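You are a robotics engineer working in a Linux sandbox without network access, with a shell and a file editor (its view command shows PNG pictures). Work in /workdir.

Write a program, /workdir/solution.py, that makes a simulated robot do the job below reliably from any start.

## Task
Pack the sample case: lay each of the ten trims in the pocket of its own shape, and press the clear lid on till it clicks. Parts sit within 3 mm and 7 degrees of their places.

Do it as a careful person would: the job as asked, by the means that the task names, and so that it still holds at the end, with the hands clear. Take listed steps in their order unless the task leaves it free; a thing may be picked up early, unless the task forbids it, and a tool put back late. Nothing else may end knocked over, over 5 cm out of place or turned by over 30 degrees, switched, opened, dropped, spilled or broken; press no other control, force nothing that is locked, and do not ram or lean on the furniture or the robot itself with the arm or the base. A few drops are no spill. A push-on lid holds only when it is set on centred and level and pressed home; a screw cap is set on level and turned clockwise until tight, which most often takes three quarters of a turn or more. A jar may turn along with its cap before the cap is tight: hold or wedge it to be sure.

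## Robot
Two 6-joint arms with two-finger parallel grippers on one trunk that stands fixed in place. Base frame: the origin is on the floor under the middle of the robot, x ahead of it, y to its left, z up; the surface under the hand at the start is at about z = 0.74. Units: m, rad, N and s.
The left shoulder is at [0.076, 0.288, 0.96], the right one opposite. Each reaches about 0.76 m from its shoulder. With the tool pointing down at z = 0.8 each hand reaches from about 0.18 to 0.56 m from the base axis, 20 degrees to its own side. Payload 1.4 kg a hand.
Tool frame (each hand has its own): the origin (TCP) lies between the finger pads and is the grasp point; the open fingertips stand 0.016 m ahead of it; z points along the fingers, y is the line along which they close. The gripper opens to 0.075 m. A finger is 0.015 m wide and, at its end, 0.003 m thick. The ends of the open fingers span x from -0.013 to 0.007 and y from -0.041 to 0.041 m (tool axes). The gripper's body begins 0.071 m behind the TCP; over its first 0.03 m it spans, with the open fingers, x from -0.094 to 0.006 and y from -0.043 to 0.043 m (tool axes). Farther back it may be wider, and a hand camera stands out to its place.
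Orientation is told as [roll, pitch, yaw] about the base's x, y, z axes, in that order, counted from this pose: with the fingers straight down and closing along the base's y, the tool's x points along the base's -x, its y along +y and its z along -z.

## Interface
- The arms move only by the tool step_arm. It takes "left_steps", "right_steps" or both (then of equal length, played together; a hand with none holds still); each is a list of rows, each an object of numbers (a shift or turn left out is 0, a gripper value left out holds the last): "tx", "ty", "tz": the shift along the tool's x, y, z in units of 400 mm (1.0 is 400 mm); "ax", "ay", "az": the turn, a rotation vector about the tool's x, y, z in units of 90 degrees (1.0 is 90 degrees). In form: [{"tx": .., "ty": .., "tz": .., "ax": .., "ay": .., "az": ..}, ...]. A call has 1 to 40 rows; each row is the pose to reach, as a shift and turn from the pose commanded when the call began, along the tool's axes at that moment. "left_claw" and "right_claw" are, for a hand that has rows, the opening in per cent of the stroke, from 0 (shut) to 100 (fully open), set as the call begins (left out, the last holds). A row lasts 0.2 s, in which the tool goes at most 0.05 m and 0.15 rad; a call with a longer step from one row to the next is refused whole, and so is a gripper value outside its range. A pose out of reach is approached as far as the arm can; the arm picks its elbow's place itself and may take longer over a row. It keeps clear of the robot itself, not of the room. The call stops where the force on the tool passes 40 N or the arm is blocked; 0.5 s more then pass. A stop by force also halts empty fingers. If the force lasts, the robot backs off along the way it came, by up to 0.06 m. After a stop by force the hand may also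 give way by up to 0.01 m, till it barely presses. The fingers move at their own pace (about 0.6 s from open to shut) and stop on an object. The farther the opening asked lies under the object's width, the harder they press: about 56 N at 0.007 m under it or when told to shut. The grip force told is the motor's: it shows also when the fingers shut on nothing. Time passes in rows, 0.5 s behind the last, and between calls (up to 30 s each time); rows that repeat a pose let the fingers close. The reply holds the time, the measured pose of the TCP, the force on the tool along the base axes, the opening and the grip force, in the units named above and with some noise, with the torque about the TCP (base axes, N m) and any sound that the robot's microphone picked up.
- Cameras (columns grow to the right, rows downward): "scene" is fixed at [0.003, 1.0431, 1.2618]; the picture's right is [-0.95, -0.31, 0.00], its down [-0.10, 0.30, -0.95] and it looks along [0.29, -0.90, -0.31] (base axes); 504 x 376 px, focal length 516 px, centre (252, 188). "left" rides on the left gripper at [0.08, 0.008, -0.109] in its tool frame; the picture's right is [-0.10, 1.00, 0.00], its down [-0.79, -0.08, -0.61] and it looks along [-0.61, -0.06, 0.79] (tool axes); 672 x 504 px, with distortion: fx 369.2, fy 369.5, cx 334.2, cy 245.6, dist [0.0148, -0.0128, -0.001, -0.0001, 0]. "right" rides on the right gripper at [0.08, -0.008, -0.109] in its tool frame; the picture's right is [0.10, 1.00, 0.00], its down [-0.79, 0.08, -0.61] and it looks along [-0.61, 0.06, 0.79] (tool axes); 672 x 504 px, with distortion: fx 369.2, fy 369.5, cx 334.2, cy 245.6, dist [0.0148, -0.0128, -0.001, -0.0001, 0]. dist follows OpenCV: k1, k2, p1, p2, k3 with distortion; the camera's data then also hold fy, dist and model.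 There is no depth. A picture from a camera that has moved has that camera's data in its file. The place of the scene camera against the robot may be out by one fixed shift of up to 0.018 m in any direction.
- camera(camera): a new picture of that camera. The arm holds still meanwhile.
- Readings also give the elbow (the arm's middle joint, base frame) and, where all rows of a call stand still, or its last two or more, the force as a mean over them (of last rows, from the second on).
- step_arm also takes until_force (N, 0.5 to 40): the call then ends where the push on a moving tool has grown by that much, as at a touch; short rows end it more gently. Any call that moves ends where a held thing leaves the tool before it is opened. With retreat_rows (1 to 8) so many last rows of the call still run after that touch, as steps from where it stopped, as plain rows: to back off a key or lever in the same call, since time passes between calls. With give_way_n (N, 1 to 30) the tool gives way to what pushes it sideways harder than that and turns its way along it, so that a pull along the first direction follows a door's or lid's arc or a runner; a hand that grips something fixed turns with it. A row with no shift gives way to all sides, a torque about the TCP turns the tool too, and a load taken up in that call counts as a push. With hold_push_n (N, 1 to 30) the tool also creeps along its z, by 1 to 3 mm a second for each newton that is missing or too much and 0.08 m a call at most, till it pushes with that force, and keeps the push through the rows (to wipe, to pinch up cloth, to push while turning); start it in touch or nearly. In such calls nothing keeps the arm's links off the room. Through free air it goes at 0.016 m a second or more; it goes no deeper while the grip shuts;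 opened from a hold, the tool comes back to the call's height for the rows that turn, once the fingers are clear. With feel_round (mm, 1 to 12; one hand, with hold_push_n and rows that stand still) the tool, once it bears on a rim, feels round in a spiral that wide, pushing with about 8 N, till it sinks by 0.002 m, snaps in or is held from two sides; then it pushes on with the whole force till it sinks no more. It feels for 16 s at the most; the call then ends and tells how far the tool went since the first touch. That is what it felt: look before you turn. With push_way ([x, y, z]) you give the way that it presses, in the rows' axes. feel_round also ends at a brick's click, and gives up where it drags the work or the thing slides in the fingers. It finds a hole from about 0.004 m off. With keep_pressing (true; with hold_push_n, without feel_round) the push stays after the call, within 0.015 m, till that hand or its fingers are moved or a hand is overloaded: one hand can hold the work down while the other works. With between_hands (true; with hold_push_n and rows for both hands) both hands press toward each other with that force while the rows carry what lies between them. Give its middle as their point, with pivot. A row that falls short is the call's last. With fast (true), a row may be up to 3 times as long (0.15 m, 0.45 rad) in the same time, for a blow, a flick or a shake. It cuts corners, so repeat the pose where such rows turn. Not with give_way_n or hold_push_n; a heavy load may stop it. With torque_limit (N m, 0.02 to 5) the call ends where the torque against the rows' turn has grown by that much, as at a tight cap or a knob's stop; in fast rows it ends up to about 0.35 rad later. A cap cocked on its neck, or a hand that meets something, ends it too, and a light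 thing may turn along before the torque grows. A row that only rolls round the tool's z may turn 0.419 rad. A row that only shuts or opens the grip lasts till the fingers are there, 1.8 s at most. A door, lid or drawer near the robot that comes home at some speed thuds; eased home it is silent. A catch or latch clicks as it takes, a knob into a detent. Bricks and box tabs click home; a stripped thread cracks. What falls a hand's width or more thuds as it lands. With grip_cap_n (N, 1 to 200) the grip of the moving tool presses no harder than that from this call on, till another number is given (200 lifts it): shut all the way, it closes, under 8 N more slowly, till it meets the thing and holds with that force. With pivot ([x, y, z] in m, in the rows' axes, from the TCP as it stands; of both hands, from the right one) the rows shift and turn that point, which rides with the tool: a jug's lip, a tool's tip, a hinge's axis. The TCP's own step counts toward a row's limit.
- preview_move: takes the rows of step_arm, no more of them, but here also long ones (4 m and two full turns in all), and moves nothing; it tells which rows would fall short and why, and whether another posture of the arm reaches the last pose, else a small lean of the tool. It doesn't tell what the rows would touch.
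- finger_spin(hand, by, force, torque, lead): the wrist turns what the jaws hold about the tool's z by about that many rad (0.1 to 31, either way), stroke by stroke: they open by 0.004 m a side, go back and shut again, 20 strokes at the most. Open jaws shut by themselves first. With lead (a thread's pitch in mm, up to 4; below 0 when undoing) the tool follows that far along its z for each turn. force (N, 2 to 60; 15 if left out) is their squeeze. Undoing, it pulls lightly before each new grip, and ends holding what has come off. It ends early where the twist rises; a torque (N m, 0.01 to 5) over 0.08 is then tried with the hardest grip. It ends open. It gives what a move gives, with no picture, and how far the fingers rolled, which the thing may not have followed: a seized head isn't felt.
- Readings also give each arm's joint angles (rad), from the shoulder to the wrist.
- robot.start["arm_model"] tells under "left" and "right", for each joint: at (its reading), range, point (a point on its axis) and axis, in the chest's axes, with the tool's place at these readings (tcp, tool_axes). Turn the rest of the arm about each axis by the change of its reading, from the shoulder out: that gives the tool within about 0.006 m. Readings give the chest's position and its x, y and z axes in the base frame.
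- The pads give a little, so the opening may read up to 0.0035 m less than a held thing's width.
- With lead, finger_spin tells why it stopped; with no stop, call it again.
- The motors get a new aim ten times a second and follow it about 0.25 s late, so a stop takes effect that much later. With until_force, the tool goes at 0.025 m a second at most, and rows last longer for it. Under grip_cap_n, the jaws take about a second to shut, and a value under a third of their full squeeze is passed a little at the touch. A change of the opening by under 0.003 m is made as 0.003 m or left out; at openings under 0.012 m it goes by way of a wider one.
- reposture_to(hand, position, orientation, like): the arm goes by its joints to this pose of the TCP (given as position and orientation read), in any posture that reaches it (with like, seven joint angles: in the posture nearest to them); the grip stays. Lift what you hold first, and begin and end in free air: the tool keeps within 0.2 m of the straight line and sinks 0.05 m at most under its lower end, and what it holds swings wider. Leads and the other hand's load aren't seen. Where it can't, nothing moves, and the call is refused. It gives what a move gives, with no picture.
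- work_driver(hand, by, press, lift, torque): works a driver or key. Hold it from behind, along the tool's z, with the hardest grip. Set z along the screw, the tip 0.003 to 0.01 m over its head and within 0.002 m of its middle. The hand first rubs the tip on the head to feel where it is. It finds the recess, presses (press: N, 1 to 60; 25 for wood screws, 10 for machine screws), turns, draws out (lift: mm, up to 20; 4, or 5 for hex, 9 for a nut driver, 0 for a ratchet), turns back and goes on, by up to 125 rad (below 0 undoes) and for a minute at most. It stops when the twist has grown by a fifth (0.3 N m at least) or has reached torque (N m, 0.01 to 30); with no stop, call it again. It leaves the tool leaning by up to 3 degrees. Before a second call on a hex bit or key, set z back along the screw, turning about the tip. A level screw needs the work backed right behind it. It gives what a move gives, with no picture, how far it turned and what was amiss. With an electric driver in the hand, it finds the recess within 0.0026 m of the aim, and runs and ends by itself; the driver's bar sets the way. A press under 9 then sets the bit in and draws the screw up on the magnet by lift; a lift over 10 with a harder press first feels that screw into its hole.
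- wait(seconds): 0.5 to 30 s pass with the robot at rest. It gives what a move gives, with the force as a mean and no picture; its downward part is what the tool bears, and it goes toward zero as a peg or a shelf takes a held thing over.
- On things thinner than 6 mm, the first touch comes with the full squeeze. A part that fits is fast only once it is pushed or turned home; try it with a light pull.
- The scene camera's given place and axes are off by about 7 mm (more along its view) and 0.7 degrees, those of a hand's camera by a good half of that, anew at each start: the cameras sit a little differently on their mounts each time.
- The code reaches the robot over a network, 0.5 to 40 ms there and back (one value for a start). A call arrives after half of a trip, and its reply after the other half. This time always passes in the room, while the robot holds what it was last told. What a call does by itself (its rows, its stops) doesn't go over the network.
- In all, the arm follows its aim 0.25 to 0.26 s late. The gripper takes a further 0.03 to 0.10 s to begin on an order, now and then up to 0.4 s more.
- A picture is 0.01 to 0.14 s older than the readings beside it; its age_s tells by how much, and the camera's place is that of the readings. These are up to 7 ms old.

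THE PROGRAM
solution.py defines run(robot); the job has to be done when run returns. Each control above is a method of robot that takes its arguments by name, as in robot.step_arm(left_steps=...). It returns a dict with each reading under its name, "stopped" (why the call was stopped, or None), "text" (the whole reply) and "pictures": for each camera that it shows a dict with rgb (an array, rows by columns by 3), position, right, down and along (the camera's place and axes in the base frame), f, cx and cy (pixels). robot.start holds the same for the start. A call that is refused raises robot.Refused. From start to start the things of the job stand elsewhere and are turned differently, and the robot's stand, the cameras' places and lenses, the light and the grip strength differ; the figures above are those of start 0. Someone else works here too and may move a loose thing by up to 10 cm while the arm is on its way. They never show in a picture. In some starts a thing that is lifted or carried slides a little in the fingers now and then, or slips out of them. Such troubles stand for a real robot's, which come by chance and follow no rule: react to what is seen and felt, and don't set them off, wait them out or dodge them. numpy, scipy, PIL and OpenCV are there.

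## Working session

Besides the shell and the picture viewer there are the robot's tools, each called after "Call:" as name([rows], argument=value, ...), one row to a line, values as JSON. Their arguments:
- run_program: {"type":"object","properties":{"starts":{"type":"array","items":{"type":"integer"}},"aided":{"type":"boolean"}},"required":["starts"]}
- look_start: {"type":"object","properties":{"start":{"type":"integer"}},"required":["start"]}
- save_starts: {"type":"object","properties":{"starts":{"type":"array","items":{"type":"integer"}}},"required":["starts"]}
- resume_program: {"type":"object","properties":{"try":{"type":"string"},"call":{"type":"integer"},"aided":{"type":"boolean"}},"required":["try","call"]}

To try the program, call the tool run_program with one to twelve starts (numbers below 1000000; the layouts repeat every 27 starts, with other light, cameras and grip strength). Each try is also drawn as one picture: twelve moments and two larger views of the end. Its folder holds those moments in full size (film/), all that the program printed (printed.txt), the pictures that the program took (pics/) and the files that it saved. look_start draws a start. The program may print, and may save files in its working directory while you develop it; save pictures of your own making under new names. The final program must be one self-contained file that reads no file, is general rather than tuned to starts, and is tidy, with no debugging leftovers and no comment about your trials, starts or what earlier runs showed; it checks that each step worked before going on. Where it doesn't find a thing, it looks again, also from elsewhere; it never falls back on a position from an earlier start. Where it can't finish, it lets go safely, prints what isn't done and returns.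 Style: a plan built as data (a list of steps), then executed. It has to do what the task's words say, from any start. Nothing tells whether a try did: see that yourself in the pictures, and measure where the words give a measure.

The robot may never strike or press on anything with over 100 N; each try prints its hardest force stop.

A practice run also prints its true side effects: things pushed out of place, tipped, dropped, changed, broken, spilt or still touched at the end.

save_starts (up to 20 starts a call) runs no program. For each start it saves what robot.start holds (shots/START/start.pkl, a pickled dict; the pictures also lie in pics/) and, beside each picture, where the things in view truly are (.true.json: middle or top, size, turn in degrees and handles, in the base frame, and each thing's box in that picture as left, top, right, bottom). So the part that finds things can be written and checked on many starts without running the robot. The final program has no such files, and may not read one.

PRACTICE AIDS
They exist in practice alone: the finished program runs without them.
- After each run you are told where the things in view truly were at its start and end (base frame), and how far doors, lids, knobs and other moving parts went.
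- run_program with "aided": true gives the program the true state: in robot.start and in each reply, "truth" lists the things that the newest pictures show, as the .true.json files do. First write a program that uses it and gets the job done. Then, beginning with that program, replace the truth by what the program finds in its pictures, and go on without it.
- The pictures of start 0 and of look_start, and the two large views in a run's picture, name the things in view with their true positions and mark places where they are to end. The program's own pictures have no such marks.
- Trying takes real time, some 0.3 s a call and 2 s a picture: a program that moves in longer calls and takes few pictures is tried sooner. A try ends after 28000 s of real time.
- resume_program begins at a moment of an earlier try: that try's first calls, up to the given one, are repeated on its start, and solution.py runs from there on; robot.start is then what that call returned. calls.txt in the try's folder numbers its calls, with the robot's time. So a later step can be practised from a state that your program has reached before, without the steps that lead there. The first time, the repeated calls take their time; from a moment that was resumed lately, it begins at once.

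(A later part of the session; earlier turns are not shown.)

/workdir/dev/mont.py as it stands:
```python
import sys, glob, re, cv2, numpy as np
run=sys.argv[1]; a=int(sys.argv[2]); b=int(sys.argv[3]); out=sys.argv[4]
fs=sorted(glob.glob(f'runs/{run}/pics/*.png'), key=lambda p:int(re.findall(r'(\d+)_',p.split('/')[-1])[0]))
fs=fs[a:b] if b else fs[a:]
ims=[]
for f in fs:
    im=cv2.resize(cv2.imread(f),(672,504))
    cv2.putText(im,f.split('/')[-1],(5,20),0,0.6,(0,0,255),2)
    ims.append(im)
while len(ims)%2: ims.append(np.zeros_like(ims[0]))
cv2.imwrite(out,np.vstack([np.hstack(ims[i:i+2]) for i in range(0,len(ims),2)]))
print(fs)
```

View /workdir/out/m382.png

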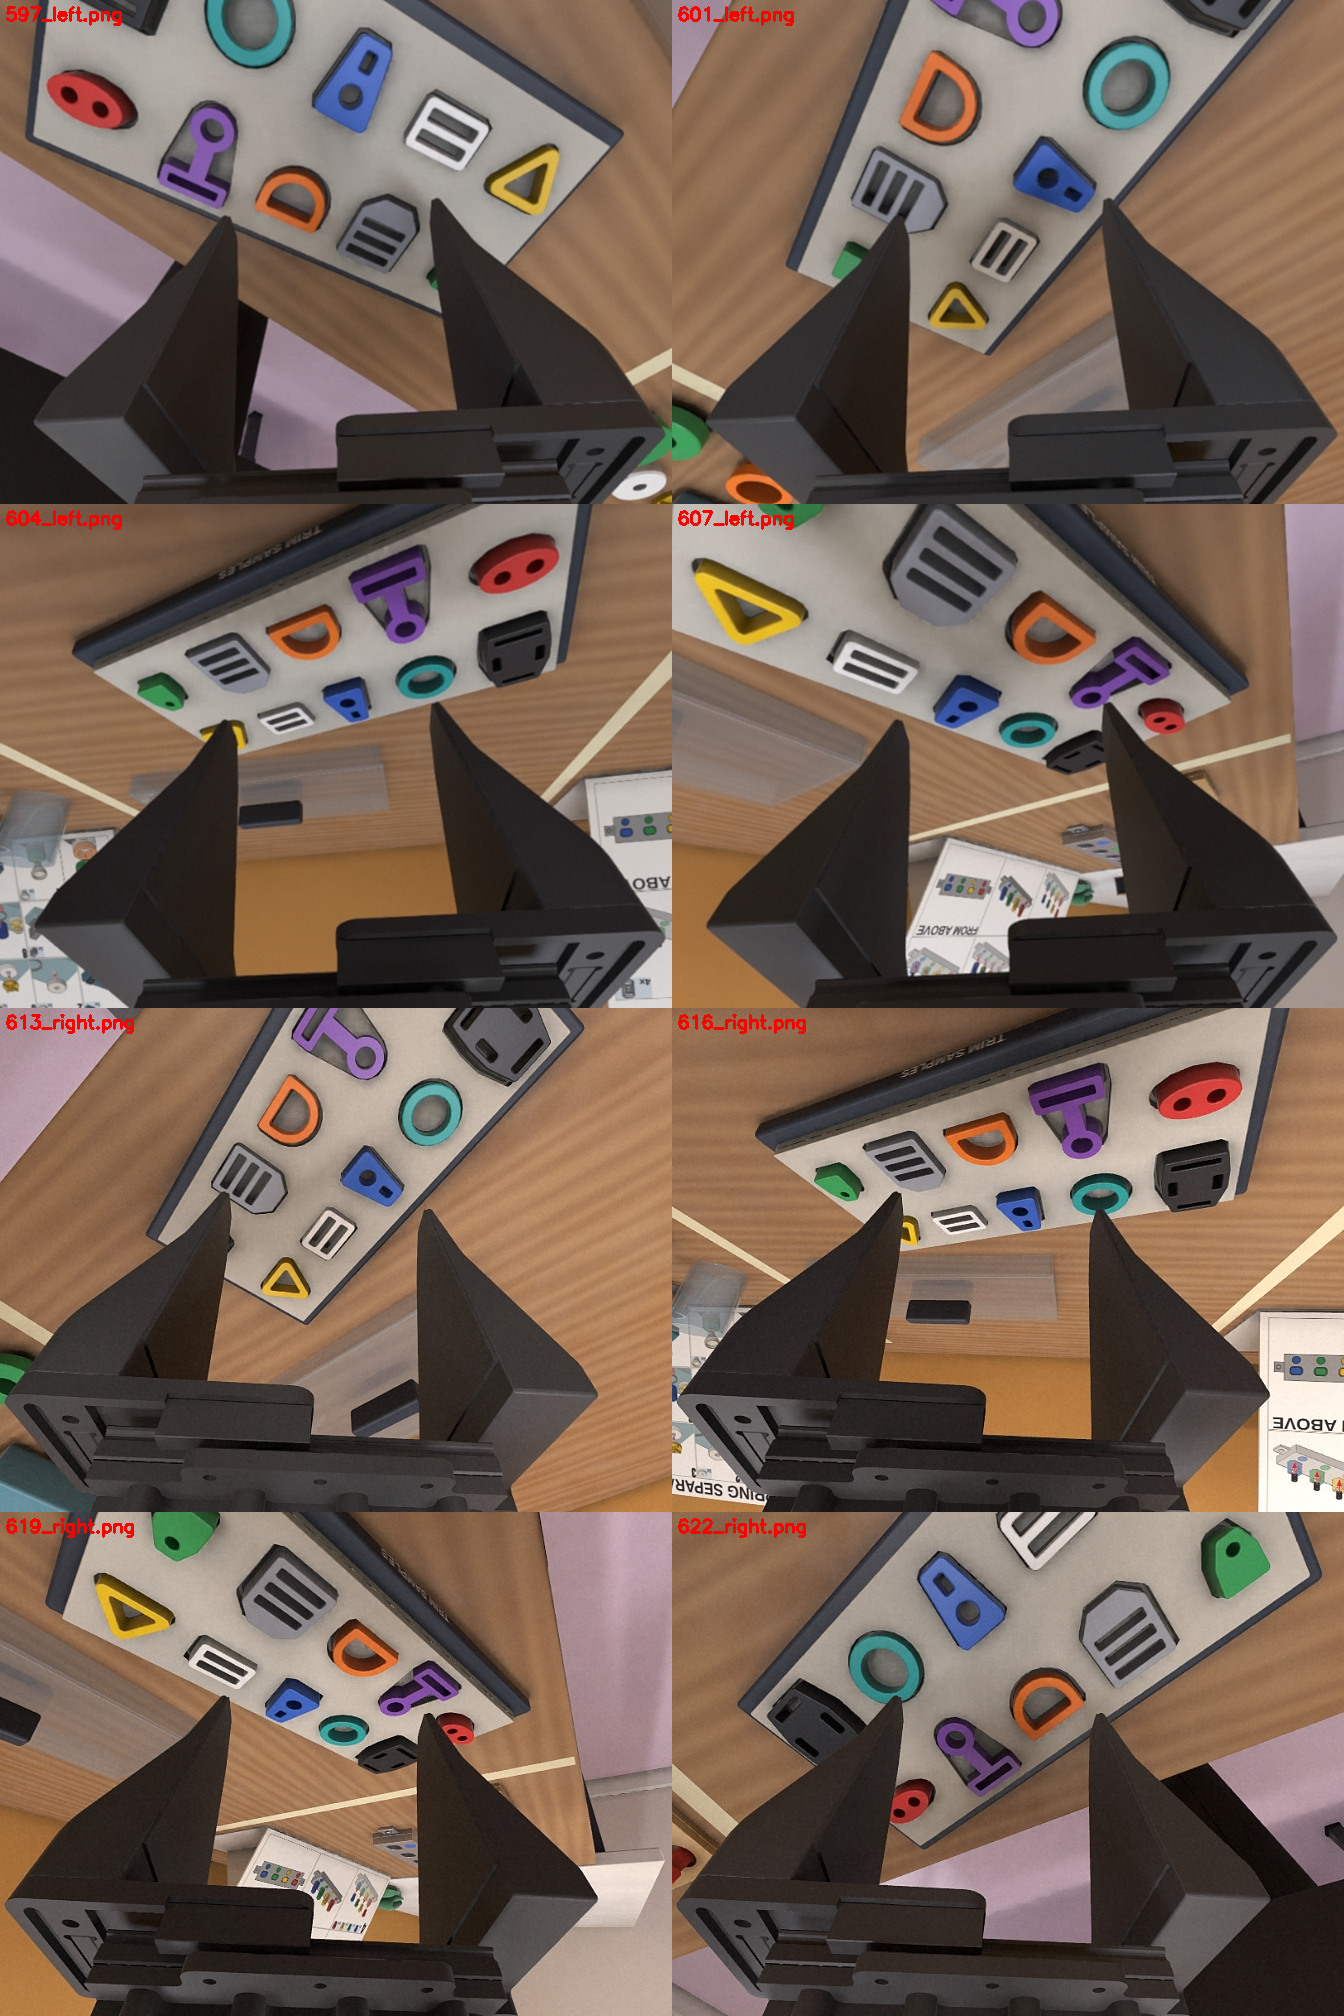

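View /workdir/out/m391.png

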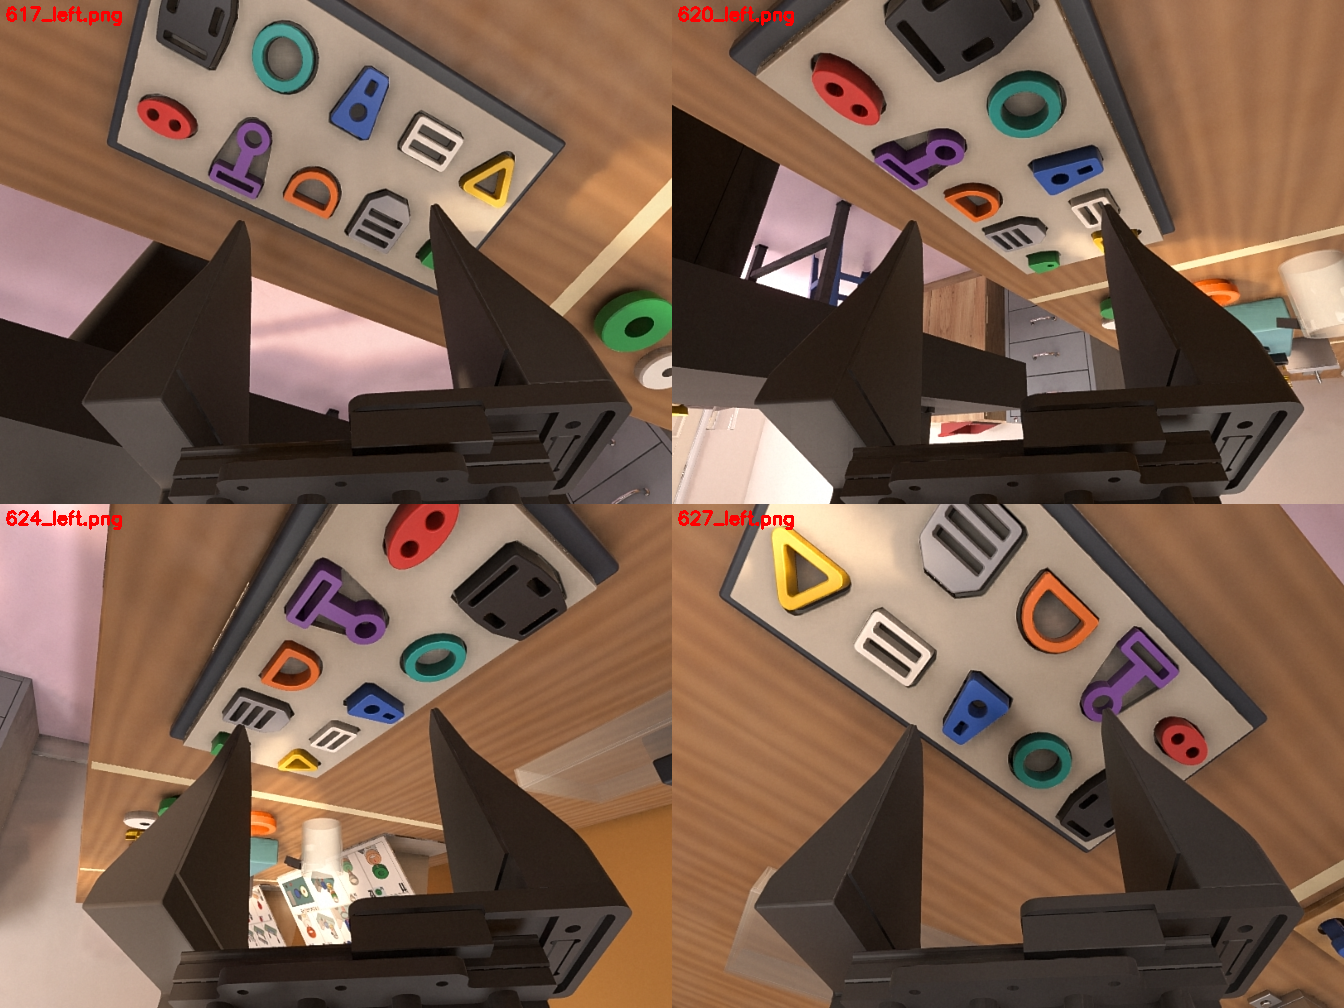

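Call:
run_program(starts=[392,394,395,396,398,399,401,402,403])

```text
start 392: the program ran to its end; ended at 977 s after 672 calls; force stops 0; side effects: none; picture: runs/047_start392/film.png
truly, at the start (base frame, m): sample case middle [0.352, -0.067, 0.75], turned -96.0 degrees; strap buckle middle [0.225, 0.029, 0.746], turned 169.0 degrees; round ring middle [0.44, -0.31, 0.745], turned 124.0 degrees; wedge cord lock middle [0.589, -0.249, 0.746], turned -93.0 degrees; strap slider middle [0.453, 0.277, 0.745], turned -1.0 degrees; triangle ring middle [0.33, -0.313, 0.745], turned 159.0 degrees; oval cord lock middle [0.636, 0.128, 0.746], turned 30.0 degrees; strap hook middle [0.242, -0.307, 0.745], turned -67.0 degrees; half-round ring middle [0.438, 0.123, 0.745], turned -26.0 degrees; ladder lock middle [0.625, -0.341, 0.745], turned -26.0 degrees; bell cord end middle [0.422, 0.187, 0.747], turned -90.0 degrees; sample case lid middle [0.58, -0.052, 0.764], turned 79.0 degrees; toggle spring middle [0.28, 0.422, 0.753], turned -90.0 degrees; toggle spring middle [0.28, 0.386, 0.753], turned -90.0 degrees; toggle spring middle [0.28, 0.458, 0.753], turned -90.0 degrees; spring holder middle [0.28, 0.44, 0.744], turned -90.0 degrees
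truly, at the end (base frame, m): sample case middle [0.352, -0.067, 0.75], turned -96.0 degrees; strap buckle middle [0.393, 0.029, 0.762], turned -96.0 degrees; round ring middle [0.387, -0.021, 0.761], turned 140.0 degrees; wedge cord lock middle [0.383, -0.07, 0.762], turned -96.0 degrees; strap slider middle [0.378, -0.119, 0.761], turned -96.0 degrees; triangle ring middle [0.374, -0.171, 0.761], turned -96.0 degrees; oval cord lock middle [0.332, 0.037, 0.762], turned -96.0 degrees; strap hook middle [0.327, -0.013, 0.761], turned -96.0 degrees; half-round ring middle [0.323, -0.064, 0.761], turned -95.0 degrees; ladder lock middle [0.317, -0.115, 0.761], turned -96.0 degrees; bell cord end middle [0.312, -0.162, 0.763], turned -96.0 degrees; sample case lid middle [0.352, -0.067, 0.776], turned -96.0 degrees; spring holder middle [0.28, 0.44, 0.744], turned -90.0 degrees; small thumb nut middle [0.258, -0.615, 0.747], turned -90.0 degrees; drum hood middle [0.285, -0.387, 0.75], turned -90.0 degrees; separator base middle [0.395, -0.605, 0.779], turned -90.0 degrees
lay the strap hook in its pocket: the strap hook does not go into its seat
the case is packed and closed

start 394: the program ran to its end; ended at 952 s after 645 calls; force stops 0; side effects: none; picture: runs/047_start394/film.png
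truly, at the start (base frame, m): sample case middle [0.314, 0.172, 0.75], turned -93.0 degrees; strap buckle middle [0.545, 0.342, 0.746], turned 24.0 degrees; round ring middle [0.215, -0.044, 0.745], turned 95.0 degrees; wedge cord lock middle [0.42, -0.103, 0.746], turned 114.0 degrees; strap slider middle [0.635, -0.038, 0.745], turned -19.0 degrees; triangle ring middle [0.327, -0.015, 0.745], turned 131.0 degrees; oval cord lock middle [0.621, 0.174, 0.746], turned 24.0 degrees; strap hook middle [0.485, -0.082, 0.745], turned 100.0 degrees; half-round ring middle [0.473, 0.349, 0.745], turned 159.0 degrees; ladder lock middle [0.699, -0.015, 0.745], turned -111.0 degrees; bell cord end middle [0.41, 0.36, 0.747], turned -106.0 degrees; sample case lid middle [0.506, 0.133, 0.764], turned -90.0 degrees; small thumb nut middle [0.258, -0.415, 0.747], turned -90.0 degrees; separator base middle [0.395, -0.405, 0.779], turned -90.0 degrees; rotor middle [0.258, -0.351, 0.747], turned -70.0 degrees; battery middle [0.375, -0.57, 0.765], turned -90.0 degrees
truly, at the end (base frame, m): sample case middle [0.314, 0.172, 0.75], turned -93.0 degrees; strap buckle middle [0.349, 0.269, 0.762], turned -93.0 degrees; round ring middle [0.347, 0.221, 0.761], turned 85.0 degrees; wedge cord lock middle [0.344, 0.17, 0.762], turned -93.0 degrees; strap slider middle [0.341, 0.12, 0.761], turned -93.0 degrees; triangle ring middle [0.34, 0.07, 0.761], turned -94.0 degrees; oval cord lock middle [0.287, 0.273, 0.762], turned 87.0 degrees; strap hook middle [0.284, 0.223, 0.761], turned -93.0 degrees; half-round ring middle [0.282, 0.173, 0.761], turned -93.0 degrees; ladder lock middle [0.28, 0.124, 0.761], turned -93.0 degrees; bell cord end middle [0.276, 0.073, 0.763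], turned -93.0 degrees; sample case lid middle [0.314, 0.172, 0.776], turned 87.0 degrees; red toggle button middle [0.276, 0.451, 0.759], turned -90.0 degrees; blue toggle button middle [0.324, 0.451, 0.759], turned -90.0 degrees; button holder middle [0.3, 0.475, 0.745], turned -90.0 degrees; small thumb nut middle [0.258, -0.415, 0.747], turned -90.0 degrees
the case is packed and closed

start 395: the program ran to its end; ended at 865 s after 597 calls; force stops 0; side effects: none; picture: runs/047_start395/film.png
truly, at the start (base frame, m): sample case middle [0.394, 0.134, 0.75], turned -82.0 degrees; strap buckle middle [0.405, 0.355, 0.746], turned 140.0 degrees; round ring middle [0.427, -0.058, 0.745], turned -84.0 degrees; wedge cord lock middle [0.485, -0.045, 0.746], turned 90.0 degrees; strap slider middle [0.621, 0.175, 0.745], turned -52.0 degrees; triangle ring middle [0.36, -0.053, 0.745], turned 8.0 degrees; oval cord lock middle [0.305, 0.344, 0.746], turned -57.0 degrees; strap hook middle [0.294, -0.114, 0.745], turned 1.0 degrees; half-round ring middle [0.52, 0.463, 0.745], turned -23.0 degrees; ladder lock middle [0.613, -0.132, 0.745], turned 68.0 degrees; bell cord end middle [0.552, 0.188, 0.747], turned 74.0 degrees; sample case lid middle [0.665, 0.048, 0.764], turned 0.0 degrees; drum hood middle [0.335, -0.187, 0.75], turned -90.0 degrees; baffle ring middle [0.43, -0.21, 0.749], turned -90.0 degrees; red toggle button middle [0.326, 0.451, 0.759], turned -90.0 degrees; floor disc middle [0.302, -0.273, 0.745], turned -90.0 degrees
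truly, at the end (base frame, m): sample case middle [0.394, 0.134, 0.75], turned -82.0 degrees; strap buckle middle [0.409, 0.237, 0.762], turned -82.0 degrees; round ring middle [0.417, 0.188, 0.761], turned -16.0 degrees; wedge cord lock middle [0.424, 0.137, 0.762], turned -81.0 degrees; strap slider middle [0.432, 0.087, 0.761], turned -82.0 degrees; triangle ring middle [0.44, 0.038, 0.761], turned -82.0 degrees; oval cord lock middle [0.349, 0.228, 0.762], turned -82.0 degrees; strap hook middle [0.355, 0.179, 0.761], turned -83.0 degrees; half-round ring middle [0.362, 0.128, 0.761], turned -81.0 degrees; ladder lock middle [0.37, 0.081, 0.761], turned -82.0 degrees; bell cord end middle [0.377, 0.029, 0.763], turned -82.0 degrees; sample case lid middle [0.394, 0.134, 0.776], turned 98.0 degrees; green toggle button middle [0.326, 0.499, 0.759], turned -90.0 degrees; red toggle button middle [0.326, 0.451, 0.759], turned -90.0 degrees; yellow toggle button middle [0.374, 0.499, 0.759], turned -90.0 degrees; blue toggle button middle [0.374, 0.451, 0.759], turned -90.0 degrees
lay the strap buckle in its pocket: the strap buckle is not where it was
lay the ladder lock in its pocket: stopped in row 15 (right hand): the held thing left the tool; the commanded pose is now the measured one
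the case is packed and closed

start 396: the program ran to its end; ended at 1158 s after 759 calls; force stops 0; side effects: none; picture: runs/047_start396/film.png
truly, at the start (base frame, m): sample case middle [0.33, -0.06, 0.75], turned -90.0 degrees; strap buckle middle [0.495, 0.156, 0.746], turned 150.0 degrees; round ring middle [0.355, -0.318, 0.745], turned -77.0 degrees; wedge cord lock middle [0.227, -0.235, 0.746], turned 71.0 degrees; strap slider middle [0.536, 0.27, 0.745], turned 113.0 degrees; triangle ring middle [0.242, -0.289, 0.745], turned 85.0 degrees; oval cord lock middle [0.437, 0.108, 0.746], turned 102.0 degrees; strap hook middle [0.451, -0.243, 0.745], turned 160.0 degrees; half-round ring middle [0.211, 0.002, 0.745], turned 26.0 degrees; ladder lock middle [0.54, -0.252, 0.745], turned 7.0 degrees; bell cord end middle [0.25, 0.111, 0.747], turned 89.0 degrees; sample case lid middle [0.607, -0.035, 0.764], turned 49.0 degrees; toggle spring middle [0.28, 0.386, 0.753], turned -90.0 degrees; toggle spring middle [0.28, 0.422, 0.753], turned -90.0 degrees; toggle spring middle [0.28, 0.458, 0.753], turned -90.0 degrees; spring holder middle [0.28, 0.44, 0.744], turned -90.0 degrees
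truly, at the end (base frame, m): sample case middle [0.329, -0.06, 0.75], turned -90.0 degrees; strap buckle middle [0.36, 0.038, 0.762], turned -90.0 degrees; round ring middle [0.359, -0.01, 0.761], turned 142.0 degrees; wedge cord lock middle [0.36, -0.061, 0.762], turned -92.0 degrees; strap slider middle [0.361, -0.111, 0.761], turned 90.0 degrees; triangle ring middle [0.363, -0.16, 0.761], turned -90.0 degrees; oval cord lock middle [0.297, 0.04, 0.762], turned 90.0 degrees; strap hook middle [0.296, -0.011, 0.761], turned -90.0 degrees; half-round ring middle [0.298, -0.06, 0.761], turned -90.0 degrees; ladder lock middle [0.299, -0.11, 0.761], turned -90.0 degrees; bell cord end middle [0.297, -0.16, 0.763], turned -90.0 degrees; sample case lid middle [0.329, -0.06, 0.776], turned 90.0 degrees; spring holder middle [0.28, 0.44, 0.744], turned -90.0 degrees; drum hood middle [0.285, -0.387, 0.75], turned -90.0 degrees; small thumb nut middle [0.258, -0.615, 0.747], turned -90.0 degrees; separator base middle [0.395, -0.605, 0.779], turned -90.0 degrees
lay the triangle ring in its pocket: the triangle ring is not where it was
lay the round ring in its pocket: the round ring is not where it was
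the case is packed and closed

start 398: the program ran to its end; ended at 925 s after 641 calls; force stops 0; side effects: none; picture: runs/047_start398/film.png
truly, at the start (base frame, m): sample case middle [0.323, 0.043, 0.75], turned -92.0 degrees; strap buckle middle [0.281, 0.267, 0.746], turned 5.0 degrees; round ring middle [0.339, -0.193, 0.745], turned 131.0 degrees; wedge cord lock middle [0.625, -0.193, 0.746], turned -51.0 degrees; strap slider middle [0.356, 0.221, 0.745], turned 172.0 degrees; triangle ring middle [0.446, -0.102, 0.745], turned 122.0 degrees; oval cord lock middle [0.544, 0.289, 0.746], turned -6.0 degrees; strap hook middle [0.205, -0.037, 0.745], turned -90.0 degrees; half-round ring middle [0.218, 0.231, 0.745], turned 161.0 degrees; ladder lock middle [0.259, -0.16, 0.745], turned -166.0 degrees; bell cord end middle [0.501, 0.427, 0.747], turned 9.0 degrees; sample case lid middle [0.628, 0.036, 0.764], turned -20.0 degrees; drum hood middle [0.285, -0.287, 0.75], turned -90.0 degrees; blue toggle button middle [0.324, 0.351, 0.759], turned -90.0 degrees; red toggle button middle [0.276, 0.351, 0.759], turned -90.0 degrees; baffle ring middle [0.38, -0.31, 0.749], turned -90.0 degrees
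truly, at the end (base frame, m): sample case middle [0.323, 0.043, 0.75], turned -92.0 degrees; strap buckle middle [0.357, 0.141, 0.762], turned -91.0 degrees; round ring middle [0.355, 0.093, 0.761], turned -9.0 degrees; wedge cord lock middle [0.353, 0.042, 0.762], turned -92.0 degrees; strap slider middle [0.352, -0.008, 0.761], turned 88.0 degrees; triangle ring middle [0.352, -0.058, 0.761], turned -89.0 degrees; oval cord lock middle [0.295, 0.145, 0.762], turned 89.0 degrees; strap hook middle [0.292, 0.092, 0.761], turned -92.0 degrees; half-round ring middle [0.292, 0.044, 0.761], turned -91.0 degrees; ladder lock middle [0.29, -0.006, 0.761], turned -91.0 degrees; bell cord end middle [0.289, -0.056, 0.763], turned -91.0 degrees; sample case lid middle [0.323, 0.043, 0.776], turned 89.0 degrees; toggle spring middle [0.28, 0.486, 0.753], turned -90.0 degrees; small thumb nut middle [0.258, -0.515, 0.747], turned -90.0 degrees; spring holder middle [0.28, 0.54, 0.744], turned -90.0 degrees; green toggle button middle [0.276, 0.399, 0.759], turned -90.0 degrees
lay the triangle ring in its pocket: stopped in row 17 (right hand): the held thing left the tool; the commanded pose is now the measured one
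the case is packed and closed

start 399: the program ran to its end; ended at 789 s after 555 calls; force stops 0; side effects: none; picture: runs/047_start399/film.png
truly, at the start (base frame, m): sample case middle [0.273, 0.029, 0.75], turned -88.0 degrees; strap buckle middle [0.395, 0.145, 0.746], turned -167.0 degrees; round ring middle [0.327, -0.184, 0.745], turned 69.0 degrees; wedge cord lock middle [0.571, -0.247, 0.746], turned 16.0 degrees; strap slider middle [0.559, 0.232, 0.745], turned 118.0 degrees; triangle ring middle [0.395, 0.06, 0.745], turned -49.0 degrees; oval cord lock middle [0.419, 0.294, 0.746], turned 73.0 degrees; strap hook middle [0.493, -0.208, 0.745], turned -137.0 degrees; half-round ring middle [0.408, 0.235, 0.745], turned -61.0 degrees; ladder lock middle [0.402, -0.133, 0.745], turned -102.0 degrees; bell cord end middle [0.347, 0.226, 0.747], turned 1.0 degrees; sample case lid middle [0.601, -0.015, 0.764], turned 32.0 degrees; drum hood middle [0.235, -0.287, 0.75], turned -90.0 degrees; baffle ring middle [0.33, -0.31, 0.749], turned -90.0 degrees; separator drum middle [0.421, -0.308, 0.776], turned -140.0 degrees; blue toggle button middle [0.274, 0.351, 0.759], turned -90.0 degrees
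truly, at the end (base frame, m): sample case middle [0.273, 0.028, 0.75], turned -88.0 degrees; strap buckle middle [0.3, 0.128, 0.762], turned -89.0 degrees; round ring middle [0.303, 0.08, 0.761], turned -65.0 degrees; wedge cord lock middle [0.304, 0.029, 0.762], turned -89.0 degrees; strap slider middle [0.305, -0.019, 0.761], turned 92.0 degrees; triangle ring middle [0.308, -0.07, 0.761], turned -88.0 degrees; oval cord lock middle [0.238, 0.127, 0.762], turned 92.0 degrees; strap hook middle [0.238, 0.077, 0.761], turned -88.0 degrees; half-round ring middle [0.241, 0.027, 0.761], turned -88.0 degrees; ladder lock middle [0.244, -0.021, 0.761], turned -88.0 degrees; bell cord end middle [0.245, -0.072, 0.763], turned -88.0 degrees; sample case lid middle [0.273, 0.028, 0.776], turned 91.0 degrees; separator base middle [0.345, -0.505, 0.779], turned -90.0 degrees; small thumb nut middle [0.208, -0.515, 0.747], turned -90.0 degrees; yellow toggle button middle [0.274, 0.399, 0.759], turned -90.0 degrees; green toggle button middle [0.226, 0.399, 0.759], turned -90.0 degrees
the case is packed and closed

start 401: the program ran to its end; ended at 825 s after 574 calls; force stops 0; side effects: none; picture: runs/047_start401/film.png
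truly, at the start (base frame, m): sample case middle [0.424, 0.083, 0.75], turned -88.0 degrees; strap buckle middle [0.49, 0.338, 0.746], turned -92.0 degrees; round ring middle [0.529, -0.102, 0.745], turned -150.0 degrees; wedge cord lock middle [0.412, -0.112, 0.746], turned 8.0 degrees; strap slider middle [0.572, 0.321, 0.745], turned -162.0 degrees; triangle ring middle [0.328, -0.106, 0.745], turned -166.0 degrees; oval cord lock middle [0.507, 0.253, 0.746], turned -175.0 degrees; strap hook middle [0.707, -0.167, 0.745], turned -44.0 degrees; half-round ring middle [0.559, 0.152, 0.745], turned 9.0 degrees; ladder lock middle [0.548, -0.011, 0.745], turned -65.0 degrees; bell cord end middle [0.373, 0.311, 0.747], turned -104.0 degrees; sample case lid middle [0.678, 0.096, 0.764], turned 85.0 degrees; drum hood middle [0.385, -0.237, 0.75], turned -90.0 degrees; red toggle button middle [0.376, 0.401, 0.759], turned -90.0 degrees; blue toggle button middle [0.424, 0.401, 0.759], turned -90.0 degrees; baffle ring middle [0.48, -0.26, 0.749], turned -90.0 degrees
truly, at the end (base frame, m): sample case middle [0.424, 0.083, 0.75], turned -88.0 degrees; strap buckle middle [0.451, 0.184, 0.762], turned -88.0 degrees; round ring middle [0.452, 0.134, 0.761], turned -42.0 degrees; wedge cord lock middle [0.454, 0.083, 0.762], turned -89.0 degrees; strap slider middle [0.456, 0.033, 0.761], turned 92.0 degrees; triangle ring middle [0.459, -0.017, 0.761], turned -88.0 degrees; oval cord lock middle [0.39, 0.181, 0.762], turned 91.0 degrees; strap hook middle [0.39, 0.131, 0.761], turned -88.0 degrees; half-round ring middle [0.392, 0.082, 0.761], turned -88.0 degrees; ladder lock middle [0.394, 0.032, 0.761], turned -88.0 degrees; bell cord end middle [0.395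, -0.018, 0.763], turned -89.0 degrees; sample case lid middle [0.424, 0.083, 0.776], turned -88.0 degrees; small thumb nut middle [0.358, -0.465, 0.747], turned -90.0 degrees; green toggle button middle [0.376, 0.449, 0.759], turned -90.0 degrees; rotor middle [0.358, -0.401, 0.747], turned -70.0 degrees; red toggle button middle [0.376, 0.401, 0.759], turned -90.0 degrees
the case is packed and closed

start 402: the program ran to its end; ended at 988 s after 685 calls; force stops 0; side effects: none; picture: runs/047_start402/film.png
truly, at the start (base frame, m): sample case middle [0.406, 0.109, 0.75], turned -85.0 degrees; strap buckle middle [0.414, 0.291, 0.746], turned 67.0 degrees; round ring middle [0.256, 0.14, 0.745], turned 139.0 degrees; wedge cord lock middle [0.491, -0.093, 0.746], turned 110.0 degrees; strap slider middle [0.699, 0.303, 0.745], turned 121.0 degrees; triangle ring middle [0.279, -0.016, 0.745], turned 33.0 degrees; oval cord lock middle [0.398, 0.369, 0.746], turned 69.0 degrees; strap hook middle [0.713, -0.008, 0.745], turned -17.0 degrees; half-round ring middle [0.509, 0.381, 0.745], turned 25.0 degrees; ladder lock middle [0.562, -0.098, 0.745], turned 61.0 degrees; bell cord end middle [0.347, 0.312, 0.747], turned 168.0 degrees; sample case lid middle [0.702, 0.167, 0.764], turned 13.0 degrees; drum hood middle [0.335, -0.187, 0.75], turned -90.0 degrees; baffle ring middle [0.43, -0.21, 0.749], turned -90.0 degrees; floor disc middle [0.302, -0.273, 0.745], turned -90.0 degrees; red toggle button middle [0.326, 0.451, 0.759], turned -90.0 degrees
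truly, at the end (base frame, m): sample case middle [0.406, 0.109, 0.75], turned -85.0 degrees; strap buckle middle [0.429, 0.211, 0.762], turned -86.0 degrees; round ring middle [0.432, 0.16, 0.761], turned 90.0 degrees; wedge cord lock middle [0.436, 0.112, 0.762], turned -87.0 degrees; strap slider middle [0.439, 0.061, 0.761], turned 94.0 degrees; triangle ring middle [0.445, 0.013, 0.761], turned -86.0 degrees; strap hook middle [0.369, 0.156, 0.761], turned -85.0 degrees; half-round ring middle [0.374, 0.106, 0.761], turned -85.0 degrees; ladder lock middle [0.38, 0.056, 0.761], turned -85.0 degrees; bell cord end middle [0.383, 0.007, 0.763], turned -85.0 degrees; sample case lid middle [0.406, 0.109, 0.776], turned -86.0 degrees; green toggle button middle [0.326, 0.499, 0.759], turned -90.0 degrees; red toggle button middle [0.326, 0.451, 0.759], turned -90.0 degrees; yellow toggle button middle [0.374, 0.499, 0.759], turned -90.0 degrees; blue toggle button middle [0.374, 0.451, 0.759], turned -90.0 degrees; catch cup middle [0.33, -0.6, 0.758], turned -90.0 degrees
lay the strap buckle in its pocket: the strap buckle cannot be seated as it is held
the case is packed and closed

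start 403: the program ran to its end; ended at 874 s after 594 calls; force stops 0; side effects: none; picture: runs/047_start403/film.png
truly, at the start (base frame, m): sample case middle [0.313, 0.011, 0.75], turned -79.0 degrees; strap buckle middle [0.264, 0.239, 0.746], turned 178.0 degrees; round ring middle [0.634, -0.163, 0.745], turned -19.0 degrees; wedge cord lock middle [0.343, -0.203, 0.746], turned -156.0 degrees; strap slider middle [0.476, 0.234, 0.745], turned 154.0 degrees; triangle ring middle [0.418, -0.196, 0.745], turned 3.0 degrees; oval cord lock middle [0.545, 0.208, 0.746], turned -154.0 degrees; strap hook middle [0.681, -0.064, 0.745], turned 124.0 degrees; half-round ring middle [0.388, 0.239, 0.745], turned -134.0 degrees; ladder lock middle [0.499, -0.149, 0.745], turned -57.0 degrees; bell cord end middle [0.476, 0.361, 0.747], turned 81.0 degrees; sample case lid middle [0.502, 0.04, 0.764], turned -90.0 degrees; drum hood middle [0.285, -0.287, 0.75], turned -90.0 degrees; baffle ring middle [0.38, -0.31, 0.749], turned -90.0 degrees; separator drum middle [0.471, -0.308, 0.776], turned -140.0 degrees; floor disc middle [0.252, -0.373, 0.745], turned -90.0 degrees
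truly, at the end (base frame, m): sample case middle [0.313, 0.011, 0.75], turned -79.0 degrees; strap buckle middle [0.324, 0.116, 0.762], turned -79.0 degrees; round ring middle [0.334, 0.066, 0.761], turned 60.0 degrees; wedge cord lock middle [0.343, 0.018, 0.762], turned -79.0 degrees; strap slider middle [0.352, -0.031, 0.761], turned 101.0 degrees; triangle ring middle [0.363, -0.081, 0.761], turned -79.0 degrees; oval cord lock middle [0.262, 0.104, 0.762], turned 101.0 degrees; strap hook middle [0.272, 0.055, 0.761], turned -79.0 degrees; half-round ring middle [0.281, 0.004, 0.761], turned -79.0 degrees; ladder lock middle [0.291, -0.044, 0.761], turned -79.0 degrees; bell cord end middle [0.301, -0.092, 0.763], turned -78.0 degrees; sample case lid middle [0.313, 0.011, 0.776], turned 101.0 degrees; small thumb nut middle [0.258, -0.515, 0.747], turned -90.0 degrees; green toggle button middle [0.276, 0.399, 0.759], turned -90.0 degrees; rotor middle [0.258, -0.451, 0.747], turned -70.0 degrees; yellow toggle button middle [0.324, 0.399, 0.759], turned -90.0 degrees
lay the strap hook in its pocket: the strap hook was not gripped
the case is packed and closed
```

```bash
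cd /workdir && ls runs/047_start402/pics/*.png | sort -V | tail -24 | xargs -n1 basename | tr '\n' ' '; python dev/mont.py 047_start402 -16 -12 out/m402.png; ls runs/047_start402 runs/047_start402/film; tail -5 runs/047_start402/calls.txt | cut -c1-300
```

```text
604_left.png 615_left.png 618_left.png 621_left.png 626_left.png 629_left.png 632_left.png 635_left.png 639_left.png 647_right.png 650_right.png 655_right.png 661_left.png 665_left.png 678_left.png 687_left.png 692_left.png 695_left.png 707_left.png 710_left.png 713_left.png 716_left.png 719_left.png 734_left.png ['runs/047_start402/pics/639_left.png', 'runs/047_start402/pics/647_right.png', 'runs/047_start402/pics/650_right.png', 'runs/047_start402/pics/655_right.png']
runs/047_start402:
calls.txt
film
film.png
pics
printed.txt
solution.py

runs/047_start402/film:
00_0s.png
01_42s.png
02_70s.png
03_138s.png
04_171s.png
05_241s.png
06_300s.png
07_418s.png
08_524s.png
09_725s.png
10_847s.png
11_988s.png
681 979.9 s preview_move
682 981.3 s step_arm
683 981.3 s camera
684 981.4 s preview_move
685 987.6 s step_arm
```

View /workdir/out/m402.png

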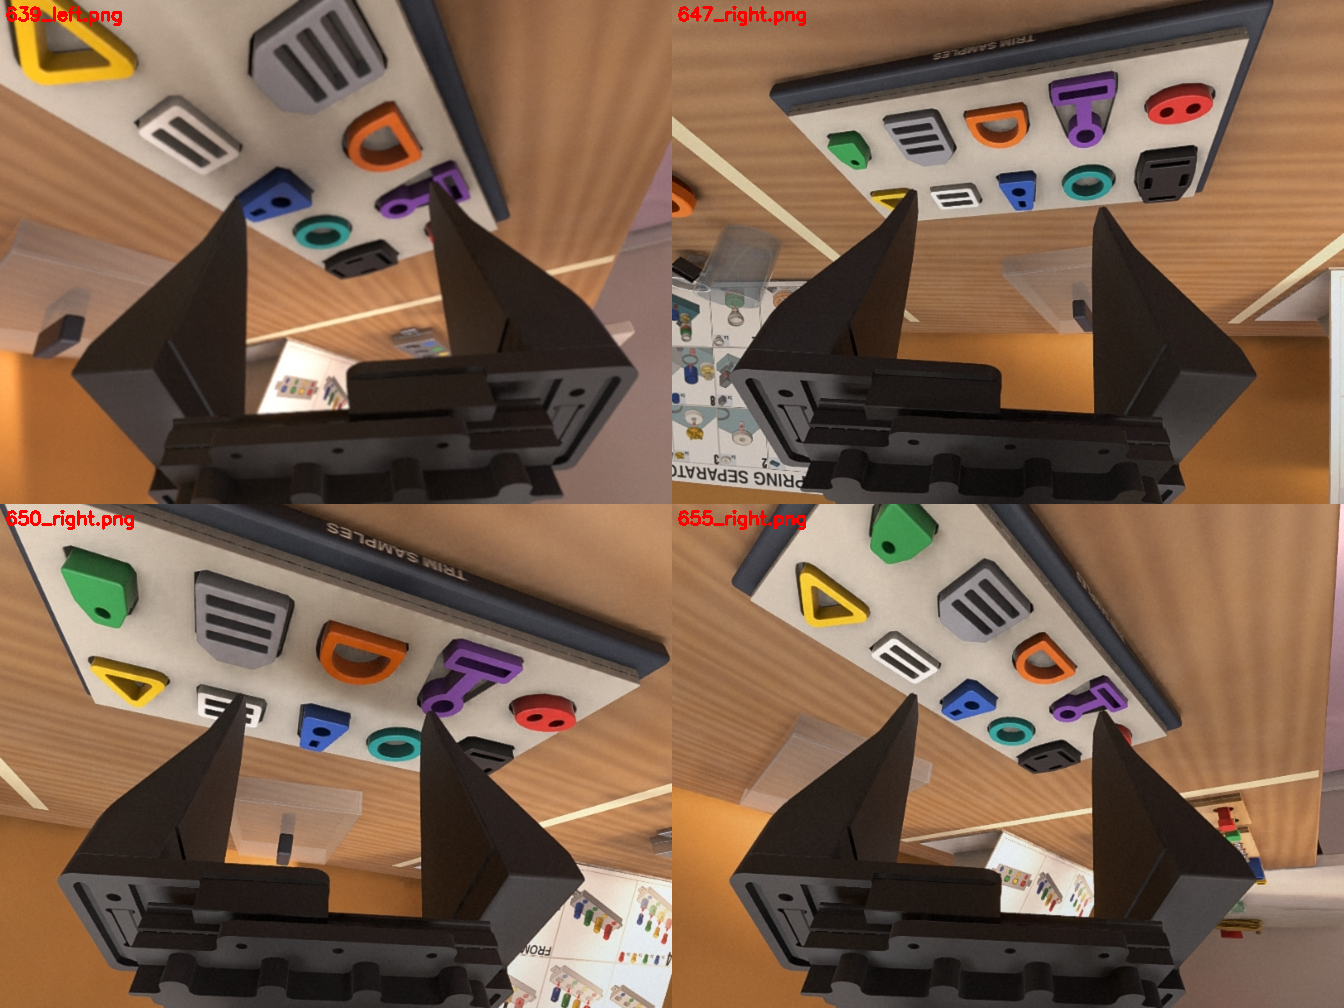

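View /workdir/runs/047_start402/film.png

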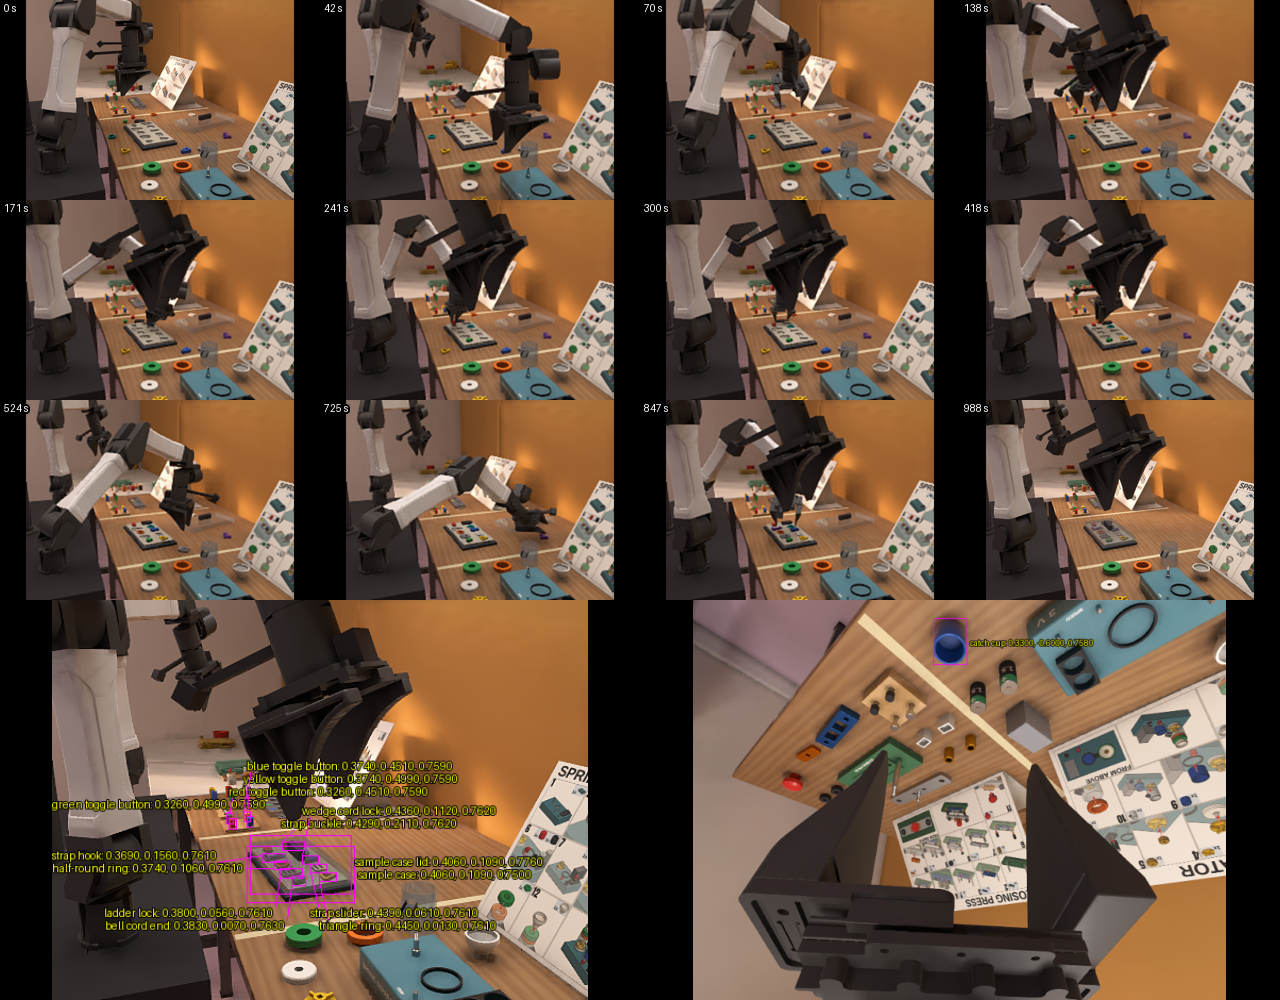

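```bash
cd /workdir && grep -n -i "pocket\b\|POCKET\|^TRIMS\|^SHAPES\|Trim(" solution.py | head -40; sed -n 1,110p solution.py
```

```text
216:    pocket: tuple       # its place on the insert
428:INSERT_TOP, POCKET_DEPTH, PRINT_DEPTH, POCKET_GAP = 0.021, 0.005, 0.0045, 1.7
513:        rims = [grown(shape.outline, POCKET_GAP) + shape.pocket for shape in TRIM_SHAPES]
514:        holes = [hole + shape.pocket for shape in TRIM_SHAPES for hole in shape.holes]
516:        self.pockets = Stencil(rims)
523:        open_to_view = self.pockets.depth(toward(inv(seen)[:3, 3], self.prints[:, :3], 0)) > 1.2
591:        self.seats = [flat(*np.divide(shape.pocket, 1000), -depth, math.radians(turn)) for turn in shape.turns]
607:class Trim(Part):
611:        super().__init__(shape, [(grown(shape.outline, 0.05), 0.0, shape.height / 1000)], POCKET_DEPTH,
615:        self.grips += [self.grip(turn, point, POCKET_DEPTH + 0.002, 1.0, True)
675:TRIMS = [Trim(shape) for shape in TRIM_SHAPES]
745:    """Best fit of the case among the places where its pattern of pockets matches the picture."""
773:    """The insert's tint in some pictures. Where it is overexposed, the grey prints in the pockets tell it."""
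778:    prints = points[(CASE.pockets.depth(points) > 3) & (CASE.spots.depth(points) < -1.5)] - UP * PRINT_DEPTH
1928:    def find_in_pocket(self, part, view):
1929:        """Tries a trim's own pocket, where a pale one does not stand out by its colour."""
1967:            if (self.find_in_pocket(part, view) or self.find([part], [view])) and self.make_sure(part):
2063:            self.bench.packed[part] = levelled(fit.place, -POCKET_DEPTH)
2231:            depth = 0.001 if part is LID else max(POCKET_DEPTH - tips, 0.0) - 0.0005
2234:            slack = CASE.pockets.depth(apply(seat @ off, part.rim)).min() / 1000
2342:            raise Stuck("not every trim is in its pocket")
2363:    return [*(Step(f"lay the {trim.name} in its pocket", functools.partial(job.pack, trim)) for trim in left),
2364:            Step("check the pockets", job.inspect),
import collections
import contextlib
import copy
import functools
import itertools
import math
from dataclasses import dataclass, replace

import cv2
import numpy as np
from scipy.spatial.transform import Rotation

# ---------------------------------------------------------------- geometry

DOWN = np.diag([-1.0, 1.0, -1.0])
UP = np.array([0.0, 0.0, 1.0])


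def rot(v):
    return cv2.Rodrigues(np.asarray(v, float).reshape(3, 1))[0]


def rotvec(R):
    return Rotation.from_matrix(R).as_rotvec()


def rx(a):
    c, s = math.cos(a), math.sin(a)
    return np.array([[1, 0, 0], [0, c, -s], [0, s, c]])


def ry(a):
    c, s = math.cos(a), math.sin(a)
    return np.array([[c, 0, s], [0, 1, 0], [-s, 0, c]])


def rz(a):
    c, s = math.cos(a), math.sin(a)
    return np.array([[c, -s, 0], [s, c, 0], [0, 0, 1]])


def pose(R=None, p=(0, 0, 0)):
    T = np.eye(4)
    if R is not None:
        T[:3, :3] = R
    T[:3, 3] = p
    return T


def shift(x=0.0, y=0.0, z=0.0):
    return pose(None, (x, y, z))


def inv(T):
    return pose(T[:3, :3].T, -T[:3, :3].T @ T[:3, 3])


def apply(T, P):
    return np.asarray(P) @ T[:3, :3].T + T[:3, 3]


def twist(v):
    """Pose from a shift and a rotation vector."""
    return pose(rot(v[3:6]), v[:3])


def untwist(T):
    return np.r_[T[:3, 3], rotvec(T[:3, :3])]


def tilt_of(T):
    return math.acos(min(1.0, abs(T[2, 2])))


def yaw_of(T):
    return math.atan2(T[1, 0], T[0, 0])


def flat(x, y, z, yaw):
    return pose(rz(yaw), (x, y, z))


def levelled(T, z):
    return flat(T[0, 3], T[1, 3], z, yaw_of(T))


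def apart(A, B, radius):
    """The most by which points within a radius differ between two poses."""
    step = untwist(inv(A) @ B)
    return np.linalg.norm(step[:3]) + radius * np.linalg.norm(step[3:])


# -------------------------------------------------------------- kinematics
# Joint vector: base turn, shoulder, elbow, wrist pitch, wrist swing, roll;
# all zero with the upper arm upright, the forearm level and the tool down.

SIDE = {"left": 1.0, "right": -1.0}
BASE_X, BASE_Y, SHOULDER_R, SHOULDER_Z = 0.06, 0.3, 0.02, 0.96
UPPER, FORE_X, FORE_Z, WRIST, HAND_X, HAND_Z = 0.264, 0.245, 0.06, 0.074, 0.044, 0.1663
FORE, FORE_ANGLE = math.hypot(FORE_X, FORE_Z), math.atan2(FORE_X, FORE_Z)
LEAST_BEND = 0.22
PLINTH = np.array([0.16, 0.86])     # how far ahead and how high the robot's stand reaches
JOINT_LOW = np.array([-2.5, -1.536, -1.536, -3.107, -1.536, -2.059])
JOINT_HIGH = np.array([2.5, 2.059, 0.8, -0.035, 1.536, 2.059])


def joints_from_reading(side, angles):
    q, s, h = angles, SIDE[side], math.pi / 2
    return np.array([-s * q[0], q[1], q[3] - h, q[4] - h, s * (q[5] - h), s * q[6]])
```

```bash
cd /workdir && python - <<'EOF'
import glob,re,cv2,numpy as np
ims=[]
for s in [392,394,395,396,398,399,401,402,403]:
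    fs=sorted(glob.glob(f'runs/047_start{s}/pics/*.png'), key=lambda p:int(re.findall(r'(\d+)_',p.split('/')[-1])[0]))
    im=cv2.resize(cv2.imread(fs[-1]),(560,420)); cv2.putText(im,f"{s} {fs[-1].split('/')[-1]}",(5,410),0,0.7,(0,255,255),2); ims.append(im)
cv2.imwrite('out/m047.png',np.vstack([np.hstack(ims[i:i+3]) for i in range(0,9,3)]))
EOF
```

```text
(no output)
```

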